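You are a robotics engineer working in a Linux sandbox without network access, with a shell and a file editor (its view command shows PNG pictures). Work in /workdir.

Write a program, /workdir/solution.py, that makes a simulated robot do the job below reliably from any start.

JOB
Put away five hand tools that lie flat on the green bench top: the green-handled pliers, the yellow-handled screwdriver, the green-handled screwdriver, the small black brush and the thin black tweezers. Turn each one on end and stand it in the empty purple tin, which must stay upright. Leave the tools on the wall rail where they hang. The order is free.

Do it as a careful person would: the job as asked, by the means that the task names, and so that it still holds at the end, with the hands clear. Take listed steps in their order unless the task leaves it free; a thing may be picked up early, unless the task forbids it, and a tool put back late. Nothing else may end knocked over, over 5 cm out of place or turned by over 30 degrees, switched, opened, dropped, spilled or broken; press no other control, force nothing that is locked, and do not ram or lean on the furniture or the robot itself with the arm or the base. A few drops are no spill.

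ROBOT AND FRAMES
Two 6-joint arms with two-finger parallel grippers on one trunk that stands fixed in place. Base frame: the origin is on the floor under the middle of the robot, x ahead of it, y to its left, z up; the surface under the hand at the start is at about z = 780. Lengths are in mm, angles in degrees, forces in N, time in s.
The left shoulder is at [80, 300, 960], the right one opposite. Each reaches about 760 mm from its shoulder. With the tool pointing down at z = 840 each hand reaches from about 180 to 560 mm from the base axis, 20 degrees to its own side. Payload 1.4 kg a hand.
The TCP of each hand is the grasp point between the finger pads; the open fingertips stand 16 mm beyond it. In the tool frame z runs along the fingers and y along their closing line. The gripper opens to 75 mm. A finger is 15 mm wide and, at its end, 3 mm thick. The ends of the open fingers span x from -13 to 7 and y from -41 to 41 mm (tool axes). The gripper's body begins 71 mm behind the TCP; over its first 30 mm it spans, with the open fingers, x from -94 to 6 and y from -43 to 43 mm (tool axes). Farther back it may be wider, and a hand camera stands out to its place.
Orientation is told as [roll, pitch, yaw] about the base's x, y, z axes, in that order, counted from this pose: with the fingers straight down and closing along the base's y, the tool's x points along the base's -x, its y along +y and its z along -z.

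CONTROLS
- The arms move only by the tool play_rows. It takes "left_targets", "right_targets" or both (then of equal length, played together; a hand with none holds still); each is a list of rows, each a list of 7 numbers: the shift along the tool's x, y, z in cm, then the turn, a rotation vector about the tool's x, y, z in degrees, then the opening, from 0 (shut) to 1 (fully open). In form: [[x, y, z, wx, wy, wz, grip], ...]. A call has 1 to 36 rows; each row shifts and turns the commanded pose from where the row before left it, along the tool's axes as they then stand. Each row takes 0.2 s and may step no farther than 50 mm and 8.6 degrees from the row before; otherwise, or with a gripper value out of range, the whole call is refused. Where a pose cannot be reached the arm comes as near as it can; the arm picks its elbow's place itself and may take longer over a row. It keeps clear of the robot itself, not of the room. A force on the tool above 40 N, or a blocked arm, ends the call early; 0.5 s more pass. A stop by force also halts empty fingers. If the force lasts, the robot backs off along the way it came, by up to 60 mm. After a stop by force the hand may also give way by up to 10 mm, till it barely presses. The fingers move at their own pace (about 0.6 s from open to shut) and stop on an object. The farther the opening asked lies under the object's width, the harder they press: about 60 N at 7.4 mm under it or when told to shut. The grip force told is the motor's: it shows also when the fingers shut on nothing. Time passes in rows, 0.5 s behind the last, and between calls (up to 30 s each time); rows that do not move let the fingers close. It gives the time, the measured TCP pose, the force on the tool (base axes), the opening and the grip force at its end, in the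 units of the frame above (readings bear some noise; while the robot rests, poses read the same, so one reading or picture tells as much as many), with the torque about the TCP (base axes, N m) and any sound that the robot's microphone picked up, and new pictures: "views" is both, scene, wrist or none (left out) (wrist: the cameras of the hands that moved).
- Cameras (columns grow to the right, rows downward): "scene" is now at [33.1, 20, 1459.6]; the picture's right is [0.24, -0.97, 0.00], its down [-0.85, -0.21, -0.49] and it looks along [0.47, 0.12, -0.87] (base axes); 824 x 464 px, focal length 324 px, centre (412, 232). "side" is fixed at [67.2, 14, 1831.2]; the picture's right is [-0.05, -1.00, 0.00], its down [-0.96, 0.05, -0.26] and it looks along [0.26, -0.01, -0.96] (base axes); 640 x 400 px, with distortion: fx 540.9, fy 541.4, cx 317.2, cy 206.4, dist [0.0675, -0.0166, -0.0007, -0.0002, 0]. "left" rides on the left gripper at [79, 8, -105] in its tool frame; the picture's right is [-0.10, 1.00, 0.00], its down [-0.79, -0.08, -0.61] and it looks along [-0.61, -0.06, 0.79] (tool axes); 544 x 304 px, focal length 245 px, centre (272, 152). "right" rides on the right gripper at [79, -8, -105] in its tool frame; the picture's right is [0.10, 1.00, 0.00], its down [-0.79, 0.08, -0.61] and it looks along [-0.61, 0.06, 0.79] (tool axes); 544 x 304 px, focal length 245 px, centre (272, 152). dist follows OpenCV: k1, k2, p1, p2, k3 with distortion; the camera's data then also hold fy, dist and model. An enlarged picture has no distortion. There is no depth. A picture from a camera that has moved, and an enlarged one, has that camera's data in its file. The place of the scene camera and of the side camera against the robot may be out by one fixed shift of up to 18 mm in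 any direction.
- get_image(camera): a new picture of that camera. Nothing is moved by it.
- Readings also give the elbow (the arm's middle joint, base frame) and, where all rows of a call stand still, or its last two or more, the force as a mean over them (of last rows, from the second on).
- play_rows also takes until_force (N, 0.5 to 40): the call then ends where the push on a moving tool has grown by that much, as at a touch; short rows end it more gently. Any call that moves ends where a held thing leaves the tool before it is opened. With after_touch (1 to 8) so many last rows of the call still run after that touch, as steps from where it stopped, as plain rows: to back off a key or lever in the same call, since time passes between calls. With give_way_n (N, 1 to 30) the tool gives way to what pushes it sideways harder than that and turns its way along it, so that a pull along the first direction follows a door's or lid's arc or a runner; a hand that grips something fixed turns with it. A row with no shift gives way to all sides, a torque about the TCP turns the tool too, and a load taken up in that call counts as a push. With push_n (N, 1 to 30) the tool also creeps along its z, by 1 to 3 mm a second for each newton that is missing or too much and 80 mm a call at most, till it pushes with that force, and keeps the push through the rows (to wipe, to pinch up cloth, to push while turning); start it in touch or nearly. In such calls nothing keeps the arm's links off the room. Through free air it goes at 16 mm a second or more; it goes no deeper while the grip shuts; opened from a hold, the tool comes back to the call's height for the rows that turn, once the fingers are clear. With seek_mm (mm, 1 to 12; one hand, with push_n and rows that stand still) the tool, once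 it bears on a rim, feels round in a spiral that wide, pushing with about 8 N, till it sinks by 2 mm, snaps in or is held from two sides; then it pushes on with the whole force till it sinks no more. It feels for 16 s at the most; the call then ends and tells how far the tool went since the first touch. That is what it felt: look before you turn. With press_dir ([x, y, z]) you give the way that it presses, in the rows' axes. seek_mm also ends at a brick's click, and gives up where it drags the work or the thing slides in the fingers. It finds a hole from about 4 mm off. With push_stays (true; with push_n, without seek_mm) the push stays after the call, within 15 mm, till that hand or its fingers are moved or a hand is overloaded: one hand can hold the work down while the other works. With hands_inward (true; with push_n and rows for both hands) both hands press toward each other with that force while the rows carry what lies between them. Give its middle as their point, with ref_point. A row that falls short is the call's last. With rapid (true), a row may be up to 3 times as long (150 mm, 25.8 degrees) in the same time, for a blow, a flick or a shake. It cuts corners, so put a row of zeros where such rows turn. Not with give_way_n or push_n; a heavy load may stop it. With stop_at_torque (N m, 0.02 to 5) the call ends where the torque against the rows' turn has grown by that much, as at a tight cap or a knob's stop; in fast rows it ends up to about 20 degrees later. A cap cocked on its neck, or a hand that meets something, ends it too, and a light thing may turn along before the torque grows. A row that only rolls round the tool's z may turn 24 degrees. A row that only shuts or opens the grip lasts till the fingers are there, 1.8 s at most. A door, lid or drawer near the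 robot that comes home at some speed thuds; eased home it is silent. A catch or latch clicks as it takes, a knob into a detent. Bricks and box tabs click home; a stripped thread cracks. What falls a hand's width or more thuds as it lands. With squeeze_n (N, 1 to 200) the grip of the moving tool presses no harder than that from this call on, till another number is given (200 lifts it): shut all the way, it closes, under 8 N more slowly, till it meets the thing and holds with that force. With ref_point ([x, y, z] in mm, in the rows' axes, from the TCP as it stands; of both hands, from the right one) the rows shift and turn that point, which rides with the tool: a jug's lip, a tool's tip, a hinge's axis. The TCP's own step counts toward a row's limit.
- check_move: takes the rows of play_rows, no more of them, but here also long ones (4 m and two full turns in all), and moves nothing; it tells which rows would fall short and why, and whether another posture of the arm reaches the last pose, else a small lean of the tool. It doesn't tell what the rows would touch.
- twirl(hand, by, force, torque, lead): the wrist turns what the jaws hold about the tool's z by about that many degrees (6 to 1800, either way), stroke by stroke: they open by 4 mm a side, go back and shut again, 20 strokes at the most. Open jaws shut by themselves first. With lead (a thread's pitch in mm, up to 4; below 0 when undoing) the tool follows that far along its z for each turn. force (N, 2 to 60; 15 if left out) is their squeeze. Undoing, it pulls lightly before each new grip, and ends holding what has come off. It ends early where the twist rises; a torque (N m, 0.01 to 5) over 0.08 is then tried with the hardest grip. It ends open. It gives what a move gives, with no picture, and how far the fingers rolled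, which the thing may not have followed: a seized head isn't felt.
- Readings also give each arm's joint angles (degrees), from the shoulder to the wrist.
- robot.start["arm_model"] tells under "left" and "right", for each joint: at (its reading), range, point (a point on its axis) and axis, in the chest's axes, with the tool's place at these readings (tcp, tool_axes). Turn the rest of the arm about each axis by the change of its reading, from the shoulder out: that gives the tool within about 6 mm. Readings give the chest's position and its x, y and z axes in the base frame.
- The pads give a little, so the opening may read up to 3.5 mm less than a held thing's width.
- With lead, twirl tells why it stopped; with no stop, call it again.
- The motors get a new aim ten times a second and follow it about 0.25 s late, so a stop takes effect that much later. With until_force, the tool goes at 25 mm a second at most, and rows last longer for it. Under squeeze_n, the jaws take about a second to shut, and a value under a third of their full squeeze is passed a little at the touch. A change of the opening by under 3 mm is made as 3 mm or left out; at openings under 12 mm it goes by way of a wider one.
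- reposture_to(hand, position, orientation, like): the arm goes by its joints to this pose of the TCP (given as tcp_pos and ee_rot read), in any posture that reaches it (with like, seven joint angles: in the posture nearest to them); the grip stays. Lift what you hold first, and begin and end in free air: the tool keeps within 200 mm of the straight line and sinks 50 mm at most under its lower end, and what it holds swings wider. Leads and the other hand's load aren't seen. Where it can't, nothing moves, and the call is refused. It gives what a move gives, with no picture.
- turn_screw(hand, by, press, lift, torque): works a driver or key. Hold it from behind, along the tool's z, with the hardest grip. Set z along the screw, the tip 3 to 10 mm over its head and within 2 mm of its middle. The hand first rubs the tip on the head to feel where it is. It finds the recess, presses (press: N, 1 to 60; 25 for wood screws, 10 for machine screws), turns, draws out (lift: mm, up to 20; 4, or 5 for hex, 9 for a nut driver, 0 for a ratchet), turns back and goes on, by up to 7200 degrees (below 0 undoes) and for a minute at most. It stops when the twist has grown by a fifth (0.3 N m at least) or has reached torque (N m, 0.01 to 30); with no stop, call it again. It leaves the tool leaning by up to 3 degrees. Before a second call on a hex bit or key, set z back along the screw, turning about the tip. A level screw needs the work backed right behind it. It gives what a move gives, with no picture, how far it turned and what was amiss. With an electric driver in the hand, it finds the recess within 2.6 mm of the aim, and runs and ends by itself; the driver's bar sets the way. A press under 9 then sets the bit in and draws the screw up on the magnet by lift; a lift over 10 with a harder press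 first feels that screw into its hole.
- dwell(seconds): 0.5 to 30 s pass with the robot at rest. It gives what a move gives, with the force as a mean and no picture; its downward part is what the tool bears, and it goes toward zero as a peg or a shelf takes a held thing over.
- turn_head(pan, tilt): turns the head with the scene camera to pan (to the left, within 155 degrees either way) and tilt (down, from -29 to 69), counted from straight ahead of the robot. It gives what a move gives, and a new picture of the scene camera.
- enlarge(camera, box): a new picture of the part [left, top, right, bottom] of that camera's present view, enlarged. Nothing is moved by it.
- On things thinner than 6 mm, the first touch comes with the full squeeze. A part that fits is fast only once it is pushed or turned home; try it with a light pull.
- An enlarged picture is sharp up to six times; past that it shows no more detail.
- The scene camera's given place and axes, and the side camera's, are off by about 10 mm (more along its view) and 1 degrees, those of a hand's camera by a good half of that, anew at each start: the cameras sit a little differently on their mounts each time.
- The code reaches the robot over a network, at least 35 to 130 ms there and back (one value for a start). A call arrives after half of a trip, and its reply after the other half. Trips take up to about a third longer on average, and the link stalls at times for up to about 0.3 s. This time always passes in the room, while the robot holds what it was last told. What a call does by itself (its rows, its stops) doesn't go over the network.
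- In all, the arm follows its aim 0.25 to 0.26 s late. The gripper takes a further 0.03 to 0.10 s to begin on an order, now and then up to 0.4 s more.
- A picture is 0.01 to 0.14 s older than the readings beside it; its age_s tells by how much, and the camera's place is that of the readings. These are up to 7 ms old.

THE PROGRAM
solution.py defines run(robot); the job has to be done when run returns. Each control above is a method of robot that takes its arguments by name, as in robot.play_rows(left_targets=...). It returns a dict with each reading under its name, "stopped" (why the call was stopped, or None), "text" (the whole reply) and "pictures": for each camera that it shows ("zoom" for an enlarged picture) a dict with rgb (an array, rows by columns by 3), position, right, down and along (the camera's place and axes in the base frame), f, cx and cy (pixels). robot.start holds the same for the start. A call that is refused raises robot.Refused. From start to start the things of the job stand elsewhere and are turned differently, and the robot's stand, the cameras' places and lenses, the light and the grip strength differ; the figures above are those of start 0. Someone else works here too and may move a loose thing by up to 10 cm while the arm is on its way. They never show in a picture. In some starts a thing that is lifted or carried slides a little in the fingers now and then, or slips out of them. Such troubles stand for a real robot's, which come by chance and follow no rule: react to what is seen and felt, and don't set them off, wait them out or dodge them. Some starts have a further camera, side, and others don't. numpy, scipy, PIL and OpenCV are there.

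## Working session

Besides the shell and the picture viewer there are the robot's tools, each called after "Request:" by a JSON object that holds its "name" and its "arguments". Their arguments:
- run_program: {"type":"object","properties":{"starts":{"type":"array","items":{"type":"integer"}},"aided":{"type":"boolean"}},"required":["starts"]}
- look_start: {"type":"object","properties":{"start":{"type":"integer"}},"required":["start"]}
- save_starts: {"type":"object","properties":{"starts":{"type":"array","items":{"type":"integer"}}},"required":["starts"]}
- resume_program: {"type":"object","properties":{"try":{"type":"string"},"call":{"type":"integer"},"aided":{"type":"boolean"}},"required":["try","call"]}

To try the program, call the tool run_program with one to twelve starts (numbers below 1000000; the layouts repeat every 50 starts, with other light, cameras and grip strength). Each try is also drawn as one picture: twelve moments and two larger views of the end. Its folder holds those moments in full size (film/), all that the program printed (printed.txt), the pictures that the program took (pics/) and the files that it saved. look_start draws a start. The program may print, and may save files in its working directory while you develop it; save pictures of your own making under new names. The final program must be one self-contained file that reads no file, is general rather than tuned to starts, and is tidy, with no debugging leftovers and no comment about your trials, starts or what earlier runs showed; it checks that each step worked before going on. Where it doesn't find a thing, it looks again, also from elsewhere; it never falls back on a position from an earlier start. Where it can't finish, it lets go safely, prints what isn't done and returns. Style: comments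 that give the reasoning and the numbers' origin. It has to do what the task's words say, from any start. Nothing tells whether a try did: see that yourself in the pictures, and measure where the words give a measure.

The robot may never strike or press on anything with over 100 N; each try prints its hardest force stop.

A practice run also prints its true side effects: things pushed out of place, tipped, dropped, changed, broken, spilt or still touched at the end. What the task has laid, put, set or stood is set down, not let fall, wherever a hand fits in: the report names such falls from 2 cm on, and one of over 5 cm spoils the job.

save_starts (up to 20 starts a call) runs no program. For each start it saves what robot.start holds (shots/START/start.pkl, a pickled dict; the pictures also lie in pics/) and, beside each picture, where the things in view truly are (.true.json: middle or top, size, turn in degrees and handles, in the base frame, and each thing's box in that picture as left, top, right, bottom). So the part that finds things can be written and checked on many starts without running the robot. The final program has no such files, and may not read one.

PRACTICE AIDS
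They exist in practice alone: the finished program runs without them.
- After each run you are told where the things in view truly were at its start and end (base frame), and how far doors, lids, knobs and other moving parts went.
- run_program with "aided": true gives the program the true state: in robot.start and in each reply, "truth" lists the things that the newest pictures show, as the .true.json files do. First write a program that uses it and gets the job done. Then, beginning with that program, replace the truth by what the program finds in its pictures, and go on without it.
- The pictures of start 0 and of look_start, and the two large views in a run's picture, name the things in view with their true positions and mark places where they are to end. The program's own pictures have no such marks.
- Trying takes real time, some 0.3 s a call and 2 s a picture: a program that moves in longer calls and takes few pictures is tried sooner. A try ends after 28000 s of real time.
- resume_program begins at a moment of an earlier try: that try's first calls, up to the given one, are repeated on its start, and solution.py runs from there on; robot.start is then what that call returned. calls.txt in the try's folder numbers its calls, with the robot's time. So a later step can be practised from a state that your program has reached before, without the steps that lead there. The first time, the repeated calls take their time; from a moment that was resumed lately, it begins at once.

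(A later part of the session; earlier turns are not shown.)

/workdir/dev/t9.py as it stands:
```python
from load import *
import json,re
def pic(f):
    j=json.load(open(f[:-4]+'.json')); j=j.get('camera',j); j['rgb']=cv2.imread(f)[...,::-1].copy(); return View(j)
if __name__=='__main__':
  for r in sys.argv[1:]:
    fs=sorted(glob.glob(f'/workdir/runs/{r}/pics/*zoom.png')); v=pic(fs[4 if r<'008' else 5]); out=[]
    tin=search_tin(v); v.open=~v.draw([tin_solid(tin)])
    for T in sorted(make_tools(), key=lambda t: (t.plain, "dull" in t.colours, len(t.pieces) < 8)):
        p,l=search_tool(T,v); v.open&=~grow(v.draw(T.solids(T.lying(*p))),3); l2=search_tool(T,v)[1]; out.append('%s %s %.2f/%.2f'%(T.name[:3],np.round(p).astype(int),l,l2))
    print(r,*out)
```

```bash
cd /workdir; cat src/p1*.py src/p3*.py
```

```text
"""Stand five hand tools in the purple tin.

The arms' readings are out by millimetres and degrees, so the program first
matches the hand cameras against the head camera's map of the bench and fits a
model of those errors.  Then, tool by tool, it finds the tool, takes it near
one end, turns it upright, looks how it hangs in the fingers, lowers it to the
floor of the tin and lets it lean on the far rim, so that the near side stays
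free for the next one.  Lengths are in mm, angles in degrees, forces in N.
"""
import copy
import itertools
from functools import cache, cached_property

import cv2
import numpy as np
from scipy import ndimage
from scipy.spatial.transform import Rotation

BENCH = 780.0                       # height of the bench top, as the job gives it
NEAR, FAR, SIDE = 160, 800, 480     # the part of the bench that the hands can get at
TIN_RADIUS, TIN_BORE = 40.0, 36.0   # the tin's outside and inside, measured in pictures
RIM, FLOOR = BENCH + 115, BENCH + 3
X, Y, Z = np.eye(3)
DOWNWARD = np.diag([-1.0, 1.0, -1.0])   # tool axes at roll = pitch = yaw = 0


class Trouble(Exception):
    """A step did not work; the caller looks again and tries anew."""


class Stuck(Exception):
    """Nothing more can be tried."""


# ---------------------------------------------------------------- geometry

def unit(v):
    return v / np.linalg.norm(v)


def turn(vector):
    """Rotation matrix of a rotation vector in degrees."""
    return cv2.Rodrigues(np.radians(np.asarray(vector, float)))[0]


def rotation_vector(matrix):
    return np.degrees(cv2.Rodrigues(np.ascontiguousarray(matrix))[0].ravel())


def cross(u, v):
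    return np.array([u[1] * v[2] - u[2] * v[1], u[2] * v[0] - u[0] * v[2], u[0] * v[1] - u[1] * v[0]])


def angle_about(axis, u, v):
    """The turn about a unit axis that takes u towards v."""
    return np.degrees(np.arctan2(axis @ cross(u, v), u @ v - (axis @ u) * (axis @ v)))


def frame(axes=np.eye(3), origin=(0, 0, 0)):
    pose = np.eye(4)
    pose[:3, :3], pose[:3, 3] = axes, origin
    return pose


def nudge(x):
    """Pose of a shift x[:3] and a rotation vector x[3:]."""
    return frame(turn(x[3:]), x[:3])


def shifted(pose, by):
    return frame(pose[:3, :3], pose[:3, 3] + by)


def carry(pose, points):
    return np.asarray(points, float) @ pose[:3, :3].T + pose[:3, 3]


def disc(radius):
    return cv2.getStructuringElement(cv2.MORPH_ELLIPSE, (2 * radius + 1,) * 2)


def grow(mask, radius):
    """Dilates a mask, or erodes it for a radius below zero."""
    change = cv2.dilate if radius > 0 else cv2.erode
    return change(mask.astype(np.uint8), disc(abs(radius))) > 0


def blur(image, sigma):
    return cv2.GaussianBlur(image.astype(np.float32), (0, 0), sigma)


def climb(score, x, steps, halvings=4):
    """Pattern search for the top of score; rows of steps are the directions."""
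    x, steps = np.array(x, float), np.array(steps, float)
    best = score(x)
    for _ in range(halvings):
        for _ in range(12):
            before = best
            for step in (*steps, *-steps):
                trial = score(x + step)
                if trial > best:
                    best, x = trial, x + step
            if best == before:
                break
        steps = steps / 2
    return x, best


# ---------------------------------------------------------------- the arm's joints

class Chain:
    """Kinematics of one arm, from the axes that robot.start tells."""

    def __init__(self, start, side):
        model = start["arm_model"][side]
        chest = frame(np.array(start["chest axes"]).T, start["chest position"])
        self.real = [i for i, (low, high) in enumerate(model["range"]) if high > low]
        self.zero = np.array(model["at"])[self.real]
        self.low, self.high = np.array(model["range"])[self.real].T
        self.points = carry(chest, model["point"])[self.real]
        self.axes = np.array([unit(chest[:3, :3] @ model["axis"][i]) for i in self.real])
        self.home = chest @ frame(turn(rotation_vector(np.array(model["tool_axes"]).T)), model["tcp"])
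        # The last degrees to a straight elbow add no reach, and rows fall short there.
        upper, fore = np.diff(self.points[1:4], axis=0)
        self.low[2] = self.zero[2] - angle_about(self.axes[2], upper, fore) + 10
        # The last two axes meet at right angles; that point is the wrist.
        self.wrist = self.points[4] + self.axes[4] * (self.axes[4] @ (self.points[5] - self.points[4]))

    def links(self, q):
        """How far each link is carried from its place at the start."""
        moves, move = [], np.eye(4)
        for point, axis, angle in zip(self.points, self.axes, q - self.zero):
            rotation = turn(axis * angle)
            move = move @ frame(rotation, point - rotation @ point)
            moves.append(move)
        return moves

    def forward(self, q):
        return self.links(q)[-1] @ self.home

    def skeleton(self, q):
        """Shoulder, elbow, the forearm's end and the two ends of the wrist's motor."""
        moves = self.links(q)
        return np.vstack([carry(moves[i], self.points[i]) for i in (1, 2, 3)]
                         + [carry(moves[3], self.wrist + np.outer((-50, 50), self.axes[4]))])

    def inverse(self, pose):
        """Joint angles for a pose, elbow up, or None if it is too far away.

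        The wrist lies in the plane of the three parallel axes, which gives the
        base joint; the roll axis then gives the wrist's yaw and pitch, and what
        is left is a triangle of upper arm and forearm."""
        base, pitch, yaw, roll = self.axes[[0, 1, 4, 5]]
        foot, shoulder, elbow, knuckle = self.points[:4]
        move = pose @ np.linalg.inv(self.home)
        wrist = carry(move, self.wrist)
        swing = angle_about(base, self.wrist - foot, wrist - foot)
        back = turn(-swing * base)
        wrist, rest = foot + back @ (wrist - foot), back @ move[:3, :3]
        aim, level = rest @ roll, unit(roll - pitch * (roll @ pitch))
        across = np.clip(aim @ pitch, -1, 1)
        yawed = across * pitch + np.sqrt(1 - across ** 2) * level
        sway, tilt = angle_about(yaw, roll, yawed), angle_about(pitch, yawed, aim)
        spin = angle_about(roll, yaw, turn(-sway * yaw) @ turn(-tilt * pitch) @ rest @ yaw)
        reach = wrist - turn(tilt * pitch) @ (self.wrist - knuckle) - shoulder
        upper, fore = elbow - shoulder, knuckle - elbow
        cosine = (reach @ reach - upper @ upper - fore @ fore) / (2 * np.sqrt((upper @ upper) * (fore @ fore)))
        if abs(cosine) >= 1:
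            return None
        bent = angle_about(pitch, upper, fore)
        bend = np.copysign(np.degrees(np.arccos(cosine)), bent) - bent
        lift = angle_about(pitch, upper + turn(bend * pitch) @ fore, reach)
        return self.zero + [swing, lift, bend, (tilt - lift - bend + 180) % 360 - 180, sway, spin]

    def loads(self, q):
        """The hand's weight on each joint, as a lever in metres."""
        moves = self.links(q)
        weight = carry(moves[-1] @ self.home, (-40, 0, -90))    # middle of the gripper's body
        return np.array([cross(weight - carry(m, p), -Z) @ (m[:3, :3] @ a)
                         for m, p, a in zip(moves, self.points, self.axes)]) / 1000


# ---------------------------------------------------------------- pictures

class View:
    """One picture with its camera.  pose is the best known place of that camera."""

    def __init__(self, picture):
        self.rgb = picture["rgb"]
        # The given centre counts from the picture's corner, OpenCV from the first pixel's middle.
        self.lens = np.array([[picture["f"], 0, picture["cx"] - 0.5],
                              [0, picture.get("fy", picture["f"]), picture["cy"] - 0.5], [0, 0, 1]])
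        if "dist" in picture:
            self.rgb = cv2.undistort(self.rgb, self.lens, np.array(picture["dist"], float))
        axes = np.column_stack([picture["right"], picture["down"], picture["along"]])
        self.read = self.pose = frame(turn(rotation_vector(axes)), picture["position"])
        self.shape = self.rgb.shape[:2]
        self.open = np.ones(self.shape, bool)       # pixels that the robot itself does not hide

    def project(self, points, pose=None):
        pose = self.pose if pose is None else pose
        rays = (np.asarray(points, float) - pose[:3, 3]) @ pose[:3, :3] @ self.lens.T
        return rays[..., :2] / np.maximum(rays[..., 2:], 1.0)

    def on_bench(self, pixels, pose=None):
        pose = self.pose if pose is None else pose
        rays = np.column_stack([pixels, np.ones(len(pixels))]) @ np.linalg.inv(self.lens).T @ pose[:3, :3].T
        return pose[:3, 3] + rays * ((BENCH - pose[2, 3]) / rays[:, 2])[:, None]

    def plan(self, image, height=BENCH, cell=1):
        """An image of this camera laid on a level plane; rows run along x, columns along y."""
        corner = np.array([NEAR, -SIDE, height]) - self.pose[:3, 3]
        warp = self.lens @ self.pose[:3, :3].T @ np.column_stack([cell * Y, cell * X, corner])
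        rows, columns = (FAR - NEAR) // cell, 2 * SIDE // cell
        laid = cv2.warpPerspective(image.astype(np.float32), warp, (columns, rows),
                                   flags=cv2.INTER_LINEAR | cv2.WARP_INVERSE_MAP)
        laid[np.add.outer(warp[2, 1] * np.arange(rows), warp[2, 0] * np.arange(columns)) < 1 - warp[2, 2]] = 0
        return laid

    def sample(self, mask, points):
        """A mask's values behind points; False outside the picture."""
        u, v = np.rint(self.project(points)).astype(int).T
        inside = (u >= 0) & (v >= 0) & (u < self.shape[1]) & (v < self.shape[0])
        return inside & mask[v * inside, u * inside]

    def draw(self, solids):
        """Mask of convex solids, each given by its corners."""
        mask = np.zeros(self.shape, np.uint8)
        for corners in solids:
            cv2.fillConvexPoly(mask, cv2.convexHull(np.rint(self.project(corners)).astype(np.int32)), 1)
        return mask > 0

    @cached_property
    def colours(self):
        """Masks of colour classes.

        In logarithms of colour ratios the bench lies on a line, blue = 0.3 red,
        whatever the glare and shade; the green grips lie 0.3 off it.  Tint and
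        brightness are counted from the bench's own, which takes out the cast."""
        log = np.log(blur(self.rgb, 0.7) + 6)
        light, red, blue = log[..., 1], log[..., 0] - log[..., 1], log[..., 2] - log[..., 1]
        tint = blue - 0.3 * red
        mat = (red < -0.45) & (light > 4) & (tint > -0.25)
        if mat.sum() > 200:
            tint, light = tint - np.median(tint[mat]), light - np.median(light[mat])
        else:
            light = light - np.log(130)
        black = (light < -0.85) | (cv2.morphologyEx(light, cv2.MORPH_BLACKHAT, disc(2)) > 0.4)
        greenish = (red < -0.3) & ~black
        grip = greenish & (tint < -0.14)
        yellow = ~greenish & (blue < np.interp(light, (-0.8, -0.7, -0.1), (-9, -1.3, -0.5)))     # brown is dim and pale
        purple = (red > 0.12) & (blue > 0.3)
        grey = ~(greenish | yellow | purple)
        dark = grey & (light < -0.35)
        # Seen edge-on, the tweezers' leaves are thinner than a pixel; the shade between them shows all the same.
        shaded = dark | (cv2.morphologyEx(light, cv2.MORPH_BLACKHAT, np.ones((29, 29))) > 0.3)
        return {"bench": greenish & ~grip, "green": grip, "yellow": yellow, "purple": purple, "grey": grey,
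                "shaded": shaded, "dull": grey & (light < 0), "white": grey & (light > 0.15),
                "inlaid green": grip | dark, "inlaid yellow": yellow | dark}

    @cached_property
    def bare(self):
        """Bench, with the stains, crumbs and seams on it: marks under 7 mm are nothing to bump into."""
        distance = (self.pose[2, 3] - BENCH) / max(0.7, -self.pose[2, 2])
        radius = max(1, round(3.2 * self.lens[0, 0] / distance))
        return grow(grow(self.colours["bench"], radius), -radius)


# ---------------------------------------------------------------- the things and how to find them

def bar(colour, *sections, round_=False):
    """Convex pieces between sections (place along the tool, place across it, half width, half height)."""
    angles = np.radians(np.arange(0, 360, 45))
    square = np.array([(1, 1), (1, -1), (-1, -1), (-1, 1)])
    ring = np.column_stack([np.cos(angles), np.sin(angles)]) if round_ else square
    rings = [np.column_stack([np.full(len(ring), s), ring * (wide, high) + (across, 0)])
             for s, across, wide, high in sections]
    return [(colour, np.vstack(pair)) for pair in zip(rings, rings[1:])]


def mirrored(pieces):
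    return pieces + [(colour, corners * (1, -1, 1)) for colour, corners in pieces]


class Tool:
    """A hand tool.  Its frame has x along it from one end, and z up as it lies.

    Outlines were measured in enlarged pictures.  A grip is (place along x,
    width there).  By an end grip it can be stood up, since the rest of it then
    reaches the tin's floor; other grips serve to move it on the bench.  lane is
    where its foot goes in the tin: away from the hand, and to the hand's left."""

    def __init__(self, name, pieces, axis_height, end_grips=(), other_grips=(), lane=(0, 0)):
        self.name, self.pieces, self.axis_height, self.lane = name, pieces, axis_height, lane
        self.end_grips, self.grips = end_grips, end_grips + other_grips
        self.rolls, self.skews = (0, -10, 10, -20, 20, -30, 30), (0,)       # the angles that a grip may have
        self.corners = np.vstack([corners for _, corners in pieces])
        self.length = self.corners[:, 0].max()
        self.colours = sorted({colour for colour, _ in pieces})
        self.plain = self.colours == ["shaded"]
        spine = []
        for _, corners in pieces:
            first, last = (half.mean(axis=0) for half in np.split(corners, 2))
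            spine.append(np.linspace(first, last, 2 + int(last[0] - first[0]) // 5))
        self.spine = np.vstack(spine)
        self.squeezed = self    # its shape in the fingers
        self.place = None       # x, y and heading where it was last seen lying

    def lying(self, x, y, heading):
        """Pose on the bench with its middle at x, y."""
        return frame(turn(Z * heading), (x, y, BENCH + self.axis_height)) @ frame(origin=-X * self.length / 2)

    def solids(self, pose):
        return [carry(pose, corners) for _, corners in self.pieces]

    def resting(self):
        """Its solids on the bench, as far as its place is known."""
        return [] if self.place is None else self.solids(self.lying(*self.place))


def screwdriver(colour, lane):
    pieces = (bar("grey", (88, 0, 2, 2), (161, 0, 1.7, 1.7), round_=True)
              + bar(f"inlaid {colour}", (13, 0, 9, 9), (56, 0, 9, 9), round_=True)
              + bar(colour, (0, 0, 6, 6), (13, 0, 9, 9), round_=True)
              + bar(colour, (56, 0, 9, 9), (72, 0, 7, 7), (88, 0, 8, 8), round_=True))
    return Tool(f"{colour}-handled screwdriver", pieces, 9, [(24, 19)], [(48, 19), (78, 18), (108, 4)], lane)


def make_tools():
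    """In the order of putting away.

    The pliers are nearly as wide as the tin, so they get it empty.  Then short
    goes before long, so that the fingers pass above what stands in it.  A hand
    that leans to the side would twist the flat pliers against the bench; the
    light tweezers turn readily, so the fingers may come down on them aslant."""
    tweezers = Tool("tweezers", bar("shaded", (0, 0, 2, 4), (120, 0, 6, 4)), 4,
                    [(13, 3), (107, 5)], [(26, 3), (48, 4), (72, 5), (94, 5)], (-18, 0))
    tweezers.squeezed = Tool("tweezers", bar("shaded", (0, 0, 1.5, 4), (120, 0, 1.5, 4)), 4)
    tweezers.skews = (0, -15, 15, -30, 30)
    pieces = (bar("dull", (0, 0, 5.5, 4), (100, 0, 5.5, 4)) + bar("dull", (115, 0, 11, 4), (140, 0, 11, 4))
              + bar("white", (100, 0, 9.5, 4), (115, 0, 9.5, 4)))
    brush = Tool("brush", pieces, 5.5, [(20, 11), (118, 22)], [(50, 11), (80, 11)], (-20, 0))
    pieces = (bar("grey", (0, 0, 2.5, 3), (29, 0, 8.5, 4.5), (43, 0, 7, 4.5))
              + mirrored(bar("grey", (43, 3, 3, 2.5), (59, 14, 3, 2.5)))
              + mirrored(bar("green", *[(s, y, 5.5, 5.5) for s, y in
                                        ((59, 14), (85, 22.5), (112, 25.5), (132, 24), (145, 20.5))], round_=True)))
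    pliers = Tool("pliers", pieces, 5.5, [(28, 17)], [], (-6, 0))
    pliers.rolls = (0,)
    return [pliers, tweezers, brush, screwdriver("green", (-22, 8)), screwdriver("yellow", (-22, -8))]


class Outline:
    """Scores poses of a tool by the colours that its outline covers in a picture."""

    def __init__(self, tool, view, around, margin, before=None):
        """before: an older picture of the same camera; what had the colour already is no evidence."""
        self.tool, self.view = tool, view
        pixels = view.project(carry(around, tool.corners))
        depth = np.linalg.norm(carry(around, X * tool.length / 2) - view.pose[:3, 3])
        self.scale = view.lens[0, 0] / depth
        self.corner = np.clip(pixels.min(axis=0) - margin * self.scale, 0, np.array(view.shape[::-1]) - 2).astype(int)
        end = np.clip(pixels.max(axis=0) + margin * self.scale, self.corner + 2, view.shape[::-1]).astype(int)
        window = np.s_[self.corner[1]:end[1], self.corner[0]:end[0]]
        self.open, self.bench = view.open[window], view.colours["bench"][window]
        self.votes, self.thin = [], np.zeros(view.shape, bool)
        for colour in tool.colours:
            matches = view.colours[colour][window]
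            if tool.plain and before is None:       # black that is wider than the tool is something else
                matches = matches & ~grow(grow(matches, -round(11 * self.scale)), round(13 * self.scale))
                self.thin[window] = matches
            votes = np.where(matches, 1.0, np.where(self.bench, -1.0, -0.2))
            if before is not None:
                warp = view.lens @ view.read[:3, :3].T @ before.read[:3, :3] @ np.linalg.inv(before.lens)
                old = cv2.warpPerspective(before.colours[colour].astype(np.uint8), warp, view.shape[::-1])
                votes[(votes > 0) & (old[window] > 0)] = 0
            self.votes.append((votes * self.open).astype(np.float32))
        self.splits = np.cumsum([len(corners) for _, corners in tool.pieces])[:-1]

    def masks(self, pose):
        pixels = np.rint(8 * (self.view.project(carry(pose, self.tool.corners)) - self.corner)).astype(np.int32)
        masks = [np.zeros(self.open.shape, np.uint8) for _ in self.votes]
        for (colour, _), corners in zip(self.tool.pieces, np.split(pixels, self.splits)):
            cv2.fillConvexPoly(masks[self.tool.colours.index(colour)], cv2.convexHull(corners), 1, shift=3)
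        return masks

    def score(self, pose):
        """Area that agrees less area that does not, in square millimetres."""
        return sum(cv2.mean(votes, mask)[0] * cv2.countNonZero(mask)
                   for votes, mask in zip(self.votes, self.masks(pose))) / self.scale ** 2

    def tally(self, pose):
        """Areas within the outline that speak for and against the pose."""
        votes = np.concatenate([votes[mask > 0] for votes, mask in zip(self.votes, self.masks(pose))])
        return (votes > 0).sum() / self.scale ** 2, (votes < 0).sum() / self.scale ** 2

    def likeness(self, pose, near):
        """From 0 to 1: every colour fills its place and stops at its edge.

        From near, the picture cuts the tool off and shiny parts mirror the hand, so there the areas rule."""
        masks = self.masks(pose)
        whole = np.any(masks, axis=0)
        outside = ~grow(whole, round(self.scale) + 1) & self.open
        shares, areas = [], []
        for votes, mask in zip(self.votes, masks):
            body, rim = (mask > 0) & self.open, grow(mask, round(3 * self.scale) + 2) & outside
            if body.sum() > 12 and rim.any():
                shares.append(grow(votes > 0, 1 + near)[body].mean() * (1 - votes[rim].mean()) / 2)
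                areas.append(body.sum())
        if not shares:
            return 0.0
        shown = self.view.sample(self.view.open, carry(pose, self.tool.spine)).mean()
        if near:
            return np.average(shares, weights=areas) * min(1, shown / 0.15)
        return np.prod(shares) ** (1 / len(shares)) * min(1, shown / 0.5, self.open[whole].mean() / 0.5)

    def streak(self, pose):
        """Along a thin black tool, from 30 mm before it to 30 mm past it: 1 on black, -1 off it, 0 where hidden."""
        stations = np.arange(-30, self.tool.length + 30)
        points = carry(pose, [(s, y, z) for s in stations for z in (-3, 3) for y in range(-7, 8)])
        black = self.view.sample(self.thin, points).reshape(len(stations), 2, -1).any(axis=2).all(axis=1)
        shown = self.view.sample(self.view.open, points).reshape(len(stations), -1).all(axis=1)
        return shown * np.where(black, 1, -1)


def settle_tool(tool, view, guess, reach=4.0, near=False, firm=False):
    """Refines a place (x, y, heading) on the bench; gives it with its likeness.

    near: the view is a hand camera's.  firm: the guess is out mainly across the tool."""
    outline = Outline(tool, view, tool.lying(*guess), 30 + 4 * reach)

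    def score(place):
        """A hand camera may see neither end of the tool; the guess holds where the picture says little."""
        return outline.score(tool.lying(*place)) - near * (place - guess) ** 2 @ (0.5, 0.5, 10 if firm else 0.5)

    along, across, _ = turn(Z * guess[2]).T
    steps = [across, Z, across + 0.9 * Z, across - 0.9 * Z] + [along] * (not tool.plain)
    place, _ = climb(score, guess, reach * np.array(steps), 5)
    if not tool.plain:
        return place, outline.likeness(tool.lying(*place), near)
    # Its area says little about where it ends, so it is slid till it ends where the black does.
    slides = np.arange(-30, 31)
    fits = np.convolve(outline.streak(tool.lying(*place)), np.ones(int(tool.length)), "valid") - 0.1 * np.abs(slides)
    fits[firm & (np.abs(slides) > 2)] = -np.inf
    place, _ = climb(score, place + slides[fits.argmax()] * (turn(Z * place[2]) @ X), steps, 3)
    black = outline.streak(tool.lying(*place)) > 0
    runs_on = 0 if near else max(black[:24].mean(), black[-24:].mean())     # as a seam or a cable does
    return place, outline.likeness(tool.lying(*place), near) * (1 - runs_on / 3)


def search_tool(tool, view, spot=None, cell=2):
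    """The likeliest place of a tool in a picture and its likeness: a sweep of top views, then the outline.

    With a spot, the search keeps within the tool's length of it."""
    height = BENCH + tool.axis_height
    plans = {c: view.plan(view.colours[c] & view.open, height, cell) for c in (*tool.colours, "bench")}
    if tool.plain:      # with no colour of its own, it is told from hose and seam by ending
        dark = plans["shaded"] > 0.2
        _, labels, boxes, _ = cv2.connectedComponentsWithStats((dark & ~grow(grow(dark, -6), 8)).astype(np.uint8))
        plans["shaded"] *= (np.hypot(*boxes[:, 2:4].T) * cell < 1.4 * tool.length)[labels]
    half = int(tool.length / 2 + 14) // cell
    best = np.zeros(plans["bench"].shape, np.float32)
    headings = np.zeros(best.shape)
    for heading in range(0, 360, 5):
        pose = frame(turn(Z * heading)) @ frame(origin=-X * tool.length / 2)
        stamps = {c: np.zeros((2 * half + 1,) * 2, np.uint8) for c in tool.colours}
        for colour, corners in tool.pieces:
            cells = np.rint(8 * (carry(pose, corners)[:, 1::-1] / cell + half)).astype(np.int32)
            cv2.fillConvexPoly(stamps[colour], cv2.convexHull(cells), 1, shift=3)
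        whole = np.any(list(stamps.values()), axis=0)
        stamps["bench"] = grow(whole, 4) & ~grow(whole, 2)
        shares = {c: np.maximum(0, cv2.filter2D(plans[c], -1, stamp / stamp.sum(), borderType=cv2.BORDER_CONSTANT))
                  for c, stamp in stamps.items()}
        fit = shares.pop("bench") * np.prod(list(shares.values()), axis=0) ** (1 / len(tool.colours))
        headings[fit > best] = heading
        best = np.maximum(best, fit)
    if spot is not None:
        x, y = np.ogrid[NEAR:FAR:cell, -SIDE:SIDE:cell]
        best[np.hypot(x - spot[0], y - spot[1]) > tool.length] = -1
    found = []
    for _ in range(4):
        i, j = np.unravel_index(best.argmax(), best.shape)
        best[max(0, i - 12):i + 13, max(0, j - 12):j + 13] = -1
        for flip in (0, 180):
            found.append(settle_tool(tool, view, (NEAR + cell * i, cell * j - SIDE, headings[i, j] + flip)))
    return max(found, key=lambda f: f[1])


def circle(centre, radius, height, count=48):
    angles = np.linspace(0, 2 * np.pi, count, endpoint=False)
    return np.column_stack([centre[0] + radius * np.cos(angles), centre[1] + radius * np.sin(angles),
                            np.full(count, height)])


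def search_tin(view):
    """Middle of the upright, open purple tin, or None: a bright ring at rim height on a purple wall."""
    bright = view.plan(view.colours["white"] & view.open, RIM)
    radius = np.hypot(*np.ogrid[-50:51, -50:51])
    band = (TIN_RADIUS + TIN_BORE) / 2
    ring, inside = np.abs(radius - band) < 1.6, np.abs(radius - band + 6) < 1.6
    fit = cv2.filter2D(bright, -1, ring / ring.sum() - inside / inside.sum())
    light = blur(view.rgb.min(axis=2), 0.8)

    def contrast(centre):
        """The rim is the bright line between its two edges."""
        lines = (view.project(circle(centre, band + r, RIM, 120)) for r in (0, -3, 3))
        rim, inner, outer = (ndimage.map_coordinates(light, pixels.T[::-1], order=1) for pixels in lines)
        return np.clip(2 * rim - inner - outer, -150, 300).mean()

    for _ in range(4):
        _, top, _, (j, i) = cv2.minMaxLoc(fit)
        if top < 0.3:
            break
        fit[max(0, i - 20):i + 21, max(0, j - 20):j + 21] = 0
        centre, _ = climb(contrast, (NEAR + i, j - SIDE), np.eye(2))
        wall = np.vstack([circle(centre, TIN_RADIUS, BENCH + h) for h in range(10, 100, 10)])
        facing = (wall[:, :2] - centre) @ unit(view.pose[:2, 3] - centre) > 0.4 * TIN_RADIUS
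        shown = view.sample(view.open, wall[facing])
        if view.sample(view.colours["purple"], wall[facing][shown]).sum() >= 0.25 * shown.sum():
            return centre
    return None
```

```bash
cd /workdir; cat dev/debug.py; cat dev/brief.sh; cat dev/sub.py; ls dev dev/cache runs; cat dev/t16.py | head -60
```

```text
# ======== development hooks (never in the final program)
import time as _time, os as _os, sys as _sys, threading as _th, traceback as _tb, pickle as _pk
np.set_printoptions(suppress=True, precision=1, linewidth=200)
class _Proxy:
    def __init__(s, r): s.r, s.start, s.Refused, s.t, s.n, s.truth, s.seen = r, r.start, r.Refused, 0, 0, {}, set()
    def __getattr__(s, name):
        def call(**kw):
            rep = getattr(s.r, name)(**kw); s.n += 1; s.t = rep.get('time_s', s.t)
            if rep.get('stopped'): _log('  STOP', rep['stopped'][:250])
            if name == 'play_rows':
                lines = [l for l in rep['text'].split('\n') if not l.startswith(('time_s', 'left_', 'right_', 'chest', 'head pan')) and 'joints allow' not in l]
                if ' '.join(lines) not in s.seen: s.seen.add(' '.join(lines)); _log('  TEXT', ' | '.join(lines)[:300])
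            if 'truth' in rep: s.truth = rep['truth']
            return rep
        return call
_P = None; _LOG = open('log.txt', 'w'); _N = [0]; _BRIEF = []
def _log(*a):
    print('%5.0f c%d' % (_P.t, _P.n), *a, file=_LOG, flush=True)
def _wrap(cls, name, before=None, after=None):
    f = getattr(cls, name) if not isinstance(cls, dict) else cls[name]
    def g(*a, **k):
        if before: before(*a, **k)
        try: r = f(*a, **k)
        except Trouble as e:
            if not getattr(e, 'told', 0): e.told = 1; _log('  TROUBLE in', name, e); _BRIEF.append('T:' + str(e)[:60])
            raise
        if after: after(r, *a, **k)
        return r
    if isinstance(cls, dict): cls[name] = g
    else: setattr(cls, name, g)
def _save(tag, view, solids=(), more=()):
    im = view.rgb[..., ::-1].copy(); im[~view.open] = im[~view.open] // 2 + np.array([60, 0, 0], np.uint8)
    for group, col in ((more, (255, 255, 0)), (solids, (0, 0, 255))):
        for c in group: cv2.polylines(im, [cv2.convexHull(np.rint(view.project(c)).astype(np.int32))], True, col)
    _N[0] += 1; cv2.imwrite('d%02d_%s.jpg' % (_N[0], tag), im)
def _g(g): return None if g is None else (g.tool.name[:8], g.side, g.along, g.sense, g.tilt, g.roll, g.skew)
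_LAST = {}
def _settled(r, tool, view, place, reach=4.0, near=False, firm=False):
    if near:
        _log('  sight', r[0], 'moved', r[0] - place, 'like %.2f' % r[1]); _save('sight_' + tool.name[:5], view, tool.solids(tool.lying(*r[0])))
_wrap(globals(), 'settle_tool', after=_settled)
_wrap(globals(), 'search_tool', after=lambda r, t, v, spot=None: (_log('  search', t.name[:8], r[0], '%.2f' % r[1], spot), spot is None or _save('peer', v, t.solids(t.lying(*r[0])))))
_wrap(globals(), 'search_tin', after=lambda r, v: (_log('  tin', r), _save('tin', v, [] if r is None else [circle(r, 38, RIM)])))
_wrap(Calibration, 'learn', after=lambda r, c, side, q, v, rough: r or _log('  no match', side))
_wrap(Planner, 'fetch', after=lambda r, *a: _log('  fetch %.1f' % r[0], _g(r[1]), r[2]))
_wrap(Job, 'survey', after=lambda r, j: _log('survey', j.calibration.x[:6], 'cpu %.0f' % _time.process_time()))
_wrap(Job, 'put_away', before=lambda j, t: _log('PUT', t.name, t.place))
_wrap(Job, 'take', before=lambda j, g: (_log(' take', _g(g)), _BRIEF.append(g.tool.name[:3] + g.side[0].upper())), after=lambda r, j, g: _log('  lifted, width', j.arms[g.side].width))
_wrap(Arm, 'step_down', after=lambda r, a, p, least=0: _LAST.setdefault('zs', []).append((round(a.pose[2, 3], 1), a.readings[a.side + '_force'][2])))
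_wrap(Arm, 'land', before=lambda a, p, on_bench: _LAST.update(zs=[]), after=lambda r, a, p, on_bench: _log('   landed z %.0f short %.1f' % (p[2, 3], r), np.array(_LAST['zs']).tolist(), (a.pose[:3, 3] - p[:3, 3])[:2], a.readings[a.side + '_force']))
_wrap(Arm, 'pinch', before=lambda a, w: _LAST.update(z=a.pose[:3, 3], zs=[]), after=lambda r, a, w: _log('   pinched: moved', a.pose[:3, 3] - _LAST['z'], np.array(_LAST['zs']).tolist(), a.readings[a.side + '_force'], 'w', a.width))
_wrap(Arm, 'creep', before=lambda a, p: _LAST.update(n=_P.n), after=lambda r, a, p: _log('   creep x%d' % (_P.n - _LAST['n']), 'z %.0f' % p[2, 3], 'short %.1f' % r, (a.pose[:3, 3] - p[:3, 3])[:2], a.readings[a.side + '_force'], 'w', a.width))
_wrap(Arm, 'rest', before=lambda a: _LAST.update(n=_P.n, q=a.q), after=lambda r, a: _P.n - _LAST['n'] > 1 and _log('   rest x%d' % (_P.n - _LAST['n']), a.q - _LAST['q'], 'q', a.q))
_wrap(Job, 'lay_down', before=lambda j, g, p: (_log(' lay', p), _BRIEF.append('lay')))
_wrap(Job, 'stand', after=lambda r, j, g: (_log(' stood'), _BRIEF.append('ok')))
_wrap(Job, 'look_past', after=lambda r, *a: _LAST.update(view=r))
_wrap(Outline, 'tally', after=lambda r, o, p: (_log('  tally', np.array(r)), _save('hand_' + o.tool.name[:5], o.view, o.tool.solids(p), o.tool.solids(_LAST['nominal']))))
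def _exam(r, j, a, g):
    d = np.linalg.inv(_LAST['nominal']) @ a.pose @ g.held
    if {'green', 'yellow'} & set(g.tool.colours): _save('wrist', _LAST['wrist'], g.tool.solids(a.pose @ g.held))
    _log('  examined: foot moved', carry(a.pose, g.foot) - _LAST['foot'], 'turn', rotation_vector(d[:3, :3]), 'foot', carry(a.pose, g.foot), 'q', a.q)
_wrap(Job, 'examine', before=lambda j, a, g: _LAST.update(nominal=a.pose @ g.held, foot=carry(a.pose, g.foot)), after=_exam)
_wrap(Job, 'lower', after=lambda r, j, a, g, az, lane: _log('  lowered: left %.1f' % r, 'az %.0f' % az, lane, 'foot', carry(a.pose, g.foot) - (*j.tin, BENCH), a.readings[a.side + '_force']))
_wrap(Arm, 'picture', after=lambda r, a: _LAST.update(wrist=r))
_lower = Job.lower
def _mouth(r, a, pose, within=2.0):
    if 'lowering' in _LAST:
        j, g = _LAST.pop('lowering'); v = j.look_past(a, tin_solid(j.tin, 20, 100))
        _save('mouth', v, g.tool.solids(a.pose @ g.held), [circle(j.tin, 38, RIM)])
_wrap(Job, 'lower', before=lambda j, a, g, az, lane: _LAST.update(lowering=(j, g)) if MOUTH else None)
_wrap(Arm, 'settle', after=_mouth)
MOUTH = True
_run = run
def run(robot):
    global _P
    _P = _Proxy(robot); main = _th.get_ident()
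    def kill():
        print('WATCHDOG'); _tb.print_stack(_sys._current_frames()[main], file=_sys.stdout); _sys.stdout.flush(); _os._exit(1)
    t = _th.Timer(WATCHDOG, kill); t.daemon = True; t.start()
    try: _run(_P)
    finally: print(' '.join(_BRIEF), '| t %.0f calls %d cpu %.0f' % (_P.t, _P.n, _time.process_time()))
WATCHDOG = 2400
#!/bin/sh
# usage: brief.sh 010  -> unusual lines of the logs
for d in /workdir/runs/$1_start*; do echo "== $(basename $d)"; awk '
/TROUBLE|STOP|TEXT ./ {print substr($0,1,230); next}
/ take| fetch| lay| landed| pinched/ {print; next}
/sight/ {l=$NF; if (l<0.75) print; next}
/creep/ {for(i=1;i<=NF;i++) if($i=="short") s=$(i+1); if (s>4.5||s<-4.5) print; next}
/examined/ {print substr($0,1,90); next}
/lowered/ {print substr($0,1,90); next}
' $d/log.txt; done
def sub(path, old, new):
    path='/workdir/'+path; s=open(path).read(); assert s.count(old)==1, (path, old[:60], s.count(old)); open(path,'w').write(s.replace(old,new))
def between(path, start, end, new):
    path='/workdir/'+path; s=open(path).read(); assert s.count(start)==1,(start,s.count(start)); a=s.index(start); b=s.index(end,a) if end else len(s); open(path,'w').write(s[:a]+new+s[b:])
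P1,P2,P3,P4,P5,P6='src/p1_base.py src/p2_calib.py src/p3_things.py src/p4_plan.py src/p5_arm.py src/p6_job.py'.split(); D='dev/debug.py'
dev:
base.py
brief.sh
cache
col.py
debug.py
e1.py
e2.py
e3.py
e4.py
e_tidy.py
fit1.py
g1.py
kin.py
lag.py
lint.py
load.py
mont.py
mv.py
only_fetch.py
reg.py
reg2.py
sub.py
t1.py
t10.py
t11.py
t12.py
t13.py
t14.py
t15.py
t16.py
t17.py
t18.py
t19.py
t2.py
t20.py
t21.py
t22.py
t23.py
t24.py
t25.py
t26.py
t27.py
t28.py
t29.py
t3.py
t30.py
t4.py
t5.py
t6.py
t7.py
t8.py
t9.py
tips.py
tw.pkl

dev/cache:
013_start11.pkl
013_start12.pkl
013_start13.pkl
013_start3.pkl
013_start6.pkl
013_start9.pkl
014_start14.pkl
014_start15.pkl
014_start16.pkl
014_start17.pkl
014_start18.pkl
014_start6.pkl
015_start17.pkl
015_start19.pkl
015_start50.pkl
015_start51.pkl
015_start52.pkl
015_start53.pkl
016_start54.pkl
016_start55.pkl
016_start57.pkl
016_start58.pkl
016_start60.pkl
016_start61.pkl
017_start52.pkl
017_start53.pkl
017_start54.pkl
017_start56.pkl
017_start57.pkl
017_start7.pkl
020_start307.pkl
020_start62.pkl
020_start63.pkl
020_start64.pkl
020_start65.pkl
020_start66.pkl
021_start20.pkl
021_start21.pkl
021_start22.pkl
021_start23.pkl
021_start24.pkl
021_start25.pkl
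022_start26.pkl
022_start27.pkl
022_start28.pkl
022_start29.pkl
022_start30.pkl
022_start31.pkl

runs:
002_start0
003_start0
003_start1
003_start2
004_start0
005_start0
005_start15
005_start4
005_start5
005_start7
005_start8
006_start8
007_start0
007_start7
007_start8
008_start1
008_start2
008_start7
008_start8
009_start7
010_start10
010_start3
010_start4
010_start5
010_start6
010_start9
011_start4
012_start4
013_start11
013_start12
013_start13
013_start3
013_start6
013_start9
014_start14
014_start15
014_start16
014_start17
014_start18
014_start6
015_start17
015_start19
015_start50
015_start51
015_start52
015_start53
016_start54
016_start55
016_start57
016_start58
016_start60
016_start61
017_start52
017_start53
017_start54
017_start56
017_start57
017_start7
018_start102
018_start103
018_start107
018_start52
018_start53
018_start7
019_start107
019_start157
019_start207
019_start257
019_start307
020_start307
020_start62
020_start63
020_start64
020_start65
020_start66
021_start20
021_start21
021_start22
021_start23
021_start24
021_start25
022_start26
022_start27
022_start28
022_start29
022_start30
022_start31
024_start126
024_start26
024_start70
024_start76
from t13 import *
def make_job(d, which=1):
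    cal,tiles,shots=survey_data(d); cal.learn_all(tiles,shots)
    j=Job.__new__(Job); j.calibration=cal; j.tools,j.stood,j.failures=make_tools(),[],[]; j.clutter=None
    views=list(tiles)
    for side in shots:
        for q,v in shots[side]: v.pose=cal.camera(side,q); views.append(v)
    j.height=heights([(v,v.bare&v.open) for v in views])
    zs=[pic(f) for f in sorted(glob.glob(d+'/pics/*zoom.png'))[4:]]
    ov=[z for z in zs if abs(z.lens[0,0]-zs[0].lens[0,0])<0.01]
    for z in ov: z.pose=cal.head(z.read)
    j.first=ov[0]; j.overview=ov[which]; j.front=NEAR+np.argmax(j.first.plan(j.first.bare)[:,200:-200].mean(axis=1)>0.5)
    j.find_tin(); j.find_tools(); return j
if __name__=='__main__':
    j=make_job('/workdir/runs/'+sys.argv[1]); T=j.tools[1]; j.map_room(T); P=j.planner
    print(T.place)
    rows=[]
    for side,(along,width),sense,tilt,roll in itertools.product(['left'],T.grips,(1,-1),range(-40,50,10),range(-50,51,10)):
        g=Grip(side,T,along,width,sense,tilt,roll); c=P.grip_cost(g,T.place)
        h=shifted(g.hand(T.place),Z*g.sink); q=j.calibration.joints(side,h)
        if c<np.inf: rows.append((c,along,sense,tilt,roll,clearance(P.room,j.calibration.chains[side],q,h,g.opening),q))
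    for r in sorted(rows,key=lambda r:r[0])[:22]: print('%.1f'%r[0],r[1:5],'gap %.1f'%r[5],r[6])
    hm=np.clip(j.height*2,0,255).astype(np.uint8)[::-1,::-1]; cv2.imwrite('/workdir/v/a.png',cv2.resize(hm,None,fx=4,fy=4,interpolation=0))
```

```bash
cd /workdir; for d in runs/01[3-9]_* runs/020_* runs/024_*; do echo -n "$(basename $d): "; grep 'search tweezers' $d/log.txt | head -1 | cut -c1-80; done; cat dev/t26.py; grep -n "def viewpoints" -A28 src/p4*.py
```

```text
013_start11:    77 c39   search tweezers [531.2 270.7   6.4] 0.84
013_start12:    79 c39   search tweezers [507.3 242.7 238.7] 0.92
013_start13:    78 c39   search tweezers [609.5 214.9 347.6] 0.88
013_start3:    78 c39   search tweezers [639.6 288.8 324. ] 0.94
013_start6:    76 c39   search tweezers [ 630.5 -113.7   17.3] 0.58
013_start9:    79 c39   search tweezers [616.6 260.  268.2] 0.98
014_start14:    76 c39   search tweezers [565.  297.8 261. ] 0.98
014_start15:    78 c39   search tweezers [601.5 290.7 217.2] 1.00
014_start16:    79 c39   search tweezers [388.5 143.  283.8] 0.99
014_start17: 014_start18:    77 c39   search tweezers [617.  249.9   2. ] 0.83
014_start6:    76 c39   search tweezers [399.   50.1   1. ] 0.95
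015_start17:    79 c39   search tweezers [534.  252.  160.8] 0.90
015_start19:    77 c39   search tweezers [539.9 327.8  13.2] 0.93
015_start50:    76 c39   search tweezers [527.8 211.8 313. ] 0.96
015_start51:    78 c39   search tweezers [585.6 264.8 241.2] 1.00
015_start52:    79 c39   search tweezers [630.  282.  164.5] 0.93
015_start53:    77 c39   search tweezers [638.4 290.2 323.6] 0.99
016_start54:    76 c39   search tweezers [549.9 233.5 342.7] 0.96
016_start55:    76 c39   search tweezers [549.4 325.1 288.6] 0.93
016_start57:    79 c39   search tweezers [649.9 262.8 106.5] 0.96
016_start58:    78 c39   search tweezers [548.8 270.9   5.9] 0.98
016_start60:    77 c39   search tweezers [539.7 287.1  24.5] 0.93
016_start61:    76 c39   search tweezers [527.9 270.7   5.8] 0.84
017_start52:    79 c39   search tweezers [630.8 282.2 164.8] 0.95
017_start53:    77 c39   search tweezers [634.3 292.4 324.1] 0.98
017_start54:    76 c39   search tweezers [548.3 233.  342.9] 0.96
017_start56:    77 c39   search tweezers [400.   49.3   0.8] 0.94
017_start57:    78 c39   search tweezers [649.4 263.9 106.2] 0.96
017_start7:    76 c39   search tweezers [649.  264.8 107. ] 0.97
018_start102:    76 c39   search tweezers [628.3 282.3 524.1] 0.97
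018_start103:    76 c39   search tweezers [637.3 288.4 323.2] 0.98
018_start107:    77 c39   search tweezers [648.9 264.8 106.8] 0.95
018_start52:    79 c39   search tweezers [629.9 282.  164.8] 0.90
018_start53:    77 c39   search tweezers [638.4 290.2 323.8] 1.00
018_start7:    76 c39   search tweezers [647.4 263.9 106.6] 0.96
019_start107:    77 c39   search tweezers [648.4 269.  107.2] 0.95
019_start157:    78 c39   search tweezers [647.1 266.5 466.9] 0.96
019_start207:    76 c39   search tweezers [648.1 263.6 106.8] 0.97
019_start257:    76 c39   search tweezers [648.  266.6 107.7] 0.96
019_start307:    79 c39   search tweezers [649.3 267.6 106.8] 0.97
020_start307:    78 c39   search tweezers [647.8 267.8 107.5] 0.97
020_start62:    76 c39   search tweezers [507.1 244.5 238.7] 1.00
020_start63:    76 c39   search tweezers [611.  214.5 346.3] 0.95
020_start64:    78 c39   search tweezers [565.8 299.3 260.8] 0.98
020_start65:    76 c39   search tweezers [601.5 294.4 217.5] 0.98
020_start66:    77 c39   search tweezers [390.4 145.7 284.1] 1.00
024_start126:    79 c39   search tweezers [633.1 -69.1 157.8] 0.58 None
024_start26:    80 c39   search tweezers [ 622.2 -114.    26.1] 0.63 None
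024_start70:    76 c39   search tweezers [612.  -31.3 332.3] 0.52 None
024_start76:    78 c39   search tweezers [ 616.7 -119.4   26.2] 0.61 None
from t9 import *
def cached(run):
    c=pickle.load(open(f'/workdir/dev/cache/{run}.pkl','rb')); vs=[]
    for k,d in c['views']: v=View.__new__(View); v.__dict__.update(d); vs.append((k,v))
    c['views']=vs
    if c['place'] is None: c['place']={'021_start20':np.array([565.5,252,93]),'022_start26':np.array([531,271,266.])}[run]
    return c
def parts(T,v,p):
    o=Outline(T,v,T.lying(*p),46); pose=T.lying(*p); m=o.masks(pose)[0]; votes=o.votes[0]
    win=np.s_[o.corner[1]:o.corner[1]+m.shape[0],o.corner[0]:o.corner[0]+m.shape[1]]
    outside=~grow(m>0,round(o.scale)+1)&o.open; rim=grow(m,round(3*o.scale)+2)&outside
    if not rim.any(): return (1,0,0,0)
    sh=v.colours['shaded'][win]; thin=votes>0; b=o.bench
    return thin[rim].mean(),(sh&~thin&b)[rim].mean(),(sh&~thin&~b)[rim].mean(),(~sh&~b)[rim].mean()
if __name__=='__main__':
  T=make_tools()[1]; R=[]
  for run in sys.argv[2:]:
    c=cached(run); true=c['place']
    for k,v in c['views']:
        p,l=settle_tool(T,v,true)
        if np.linalg.norm((p-true)[:2])<8 and v.sample(v.open,carry(T.lying(*p),T.spine)).mean()>0.9 and l>0.3: R.append((run,k,'T',p,l,parts(T,v,p)))
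        v.open=v.open&~grow(v.draw(T.solids(T.lying(*true))),8)
        p,l=search_tool(T,v)
        if l>0.45: R.append((run,k,'F',p,l,parts(T,v,p),v.sample(v.open,carry(T.lying(*p),T.spine)).mean()))
  pickle.dump(R,open(sys.argv[1],'wb'))
265:    def viewpoints(self, side, spot):
266-        """Three hand poses whose cameras look on a spot steeply, past what stands near it, and from well apart."""
267-        ground, options = circle(spot, 40, BENCH, 8), []
268-        for x, y, azimuth in itertools.product(range(-40, 41, 10), range(-40, 41, 10), range(-150, 151, 30)):
269-            axes = turn((x, y, 0)) @ turn(Z * azimuth) @ DOWNWARD
270-            hand = frame(axes, (*spot, BENCH) - axes @ (-25, 0, 200))     # amid what the fingers leave of the picture
271-            cost = self.cost(side, hand, 75)
272-            if cost < 1:
273-                eye = (hand @ self.calibration.mount(side))[:3, 3]
274-                rays = np.vstack([ground + share * (eye - ground) for share in np.arange(0.15, 0.45, 0.03)])
275-                hidden = (self.room.gaps(rays) < 0).reshape(-1, len(ground)).any(axis=0).mean()
276-                options.append((cost + 4 * hidden + np.linalg.norm(eye[:2] - spot) / 100, eye, hand))
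277-        chosen = []
278-        for _, eye, hand in sorted(options, key=lambda option: option[0]):
279-            if len(chosen) < 3 and all(np.linalg.norm(eye - other) > 80 for other, _ in chosen):
280-                chosen.append((eye, hand))
281-        return [hand for _, hand in chosen]
282-
283-    def route(self, side, start, goal, opening, load=()):
284-        """Joint path between two postures, arched as high as it takes to pass everything."""
285-        chain = self.calibration.chains[side]
286-        share = np.linspace(0, 1, 25)[:, None]
287-        options = []
288-        for arch in (0, 10, 20, 30, 45):
289-            path = start + (goal - start) * share + arch * np.sin(np.pi * share) ** 0.6 * RAISING
290-            path = np.clip(path, np.minimum(chain.low + 5, start), np.maximum(chain.high - 5, start))
291-            gaps = np.array([clearance(self.room, chain, q, self.calibration.hand(side, q), opening, load)
292-                             for q in path])
293-            # On the way the arm trails its aim, so it wants 30 mm; at the ends it has what it has.
```

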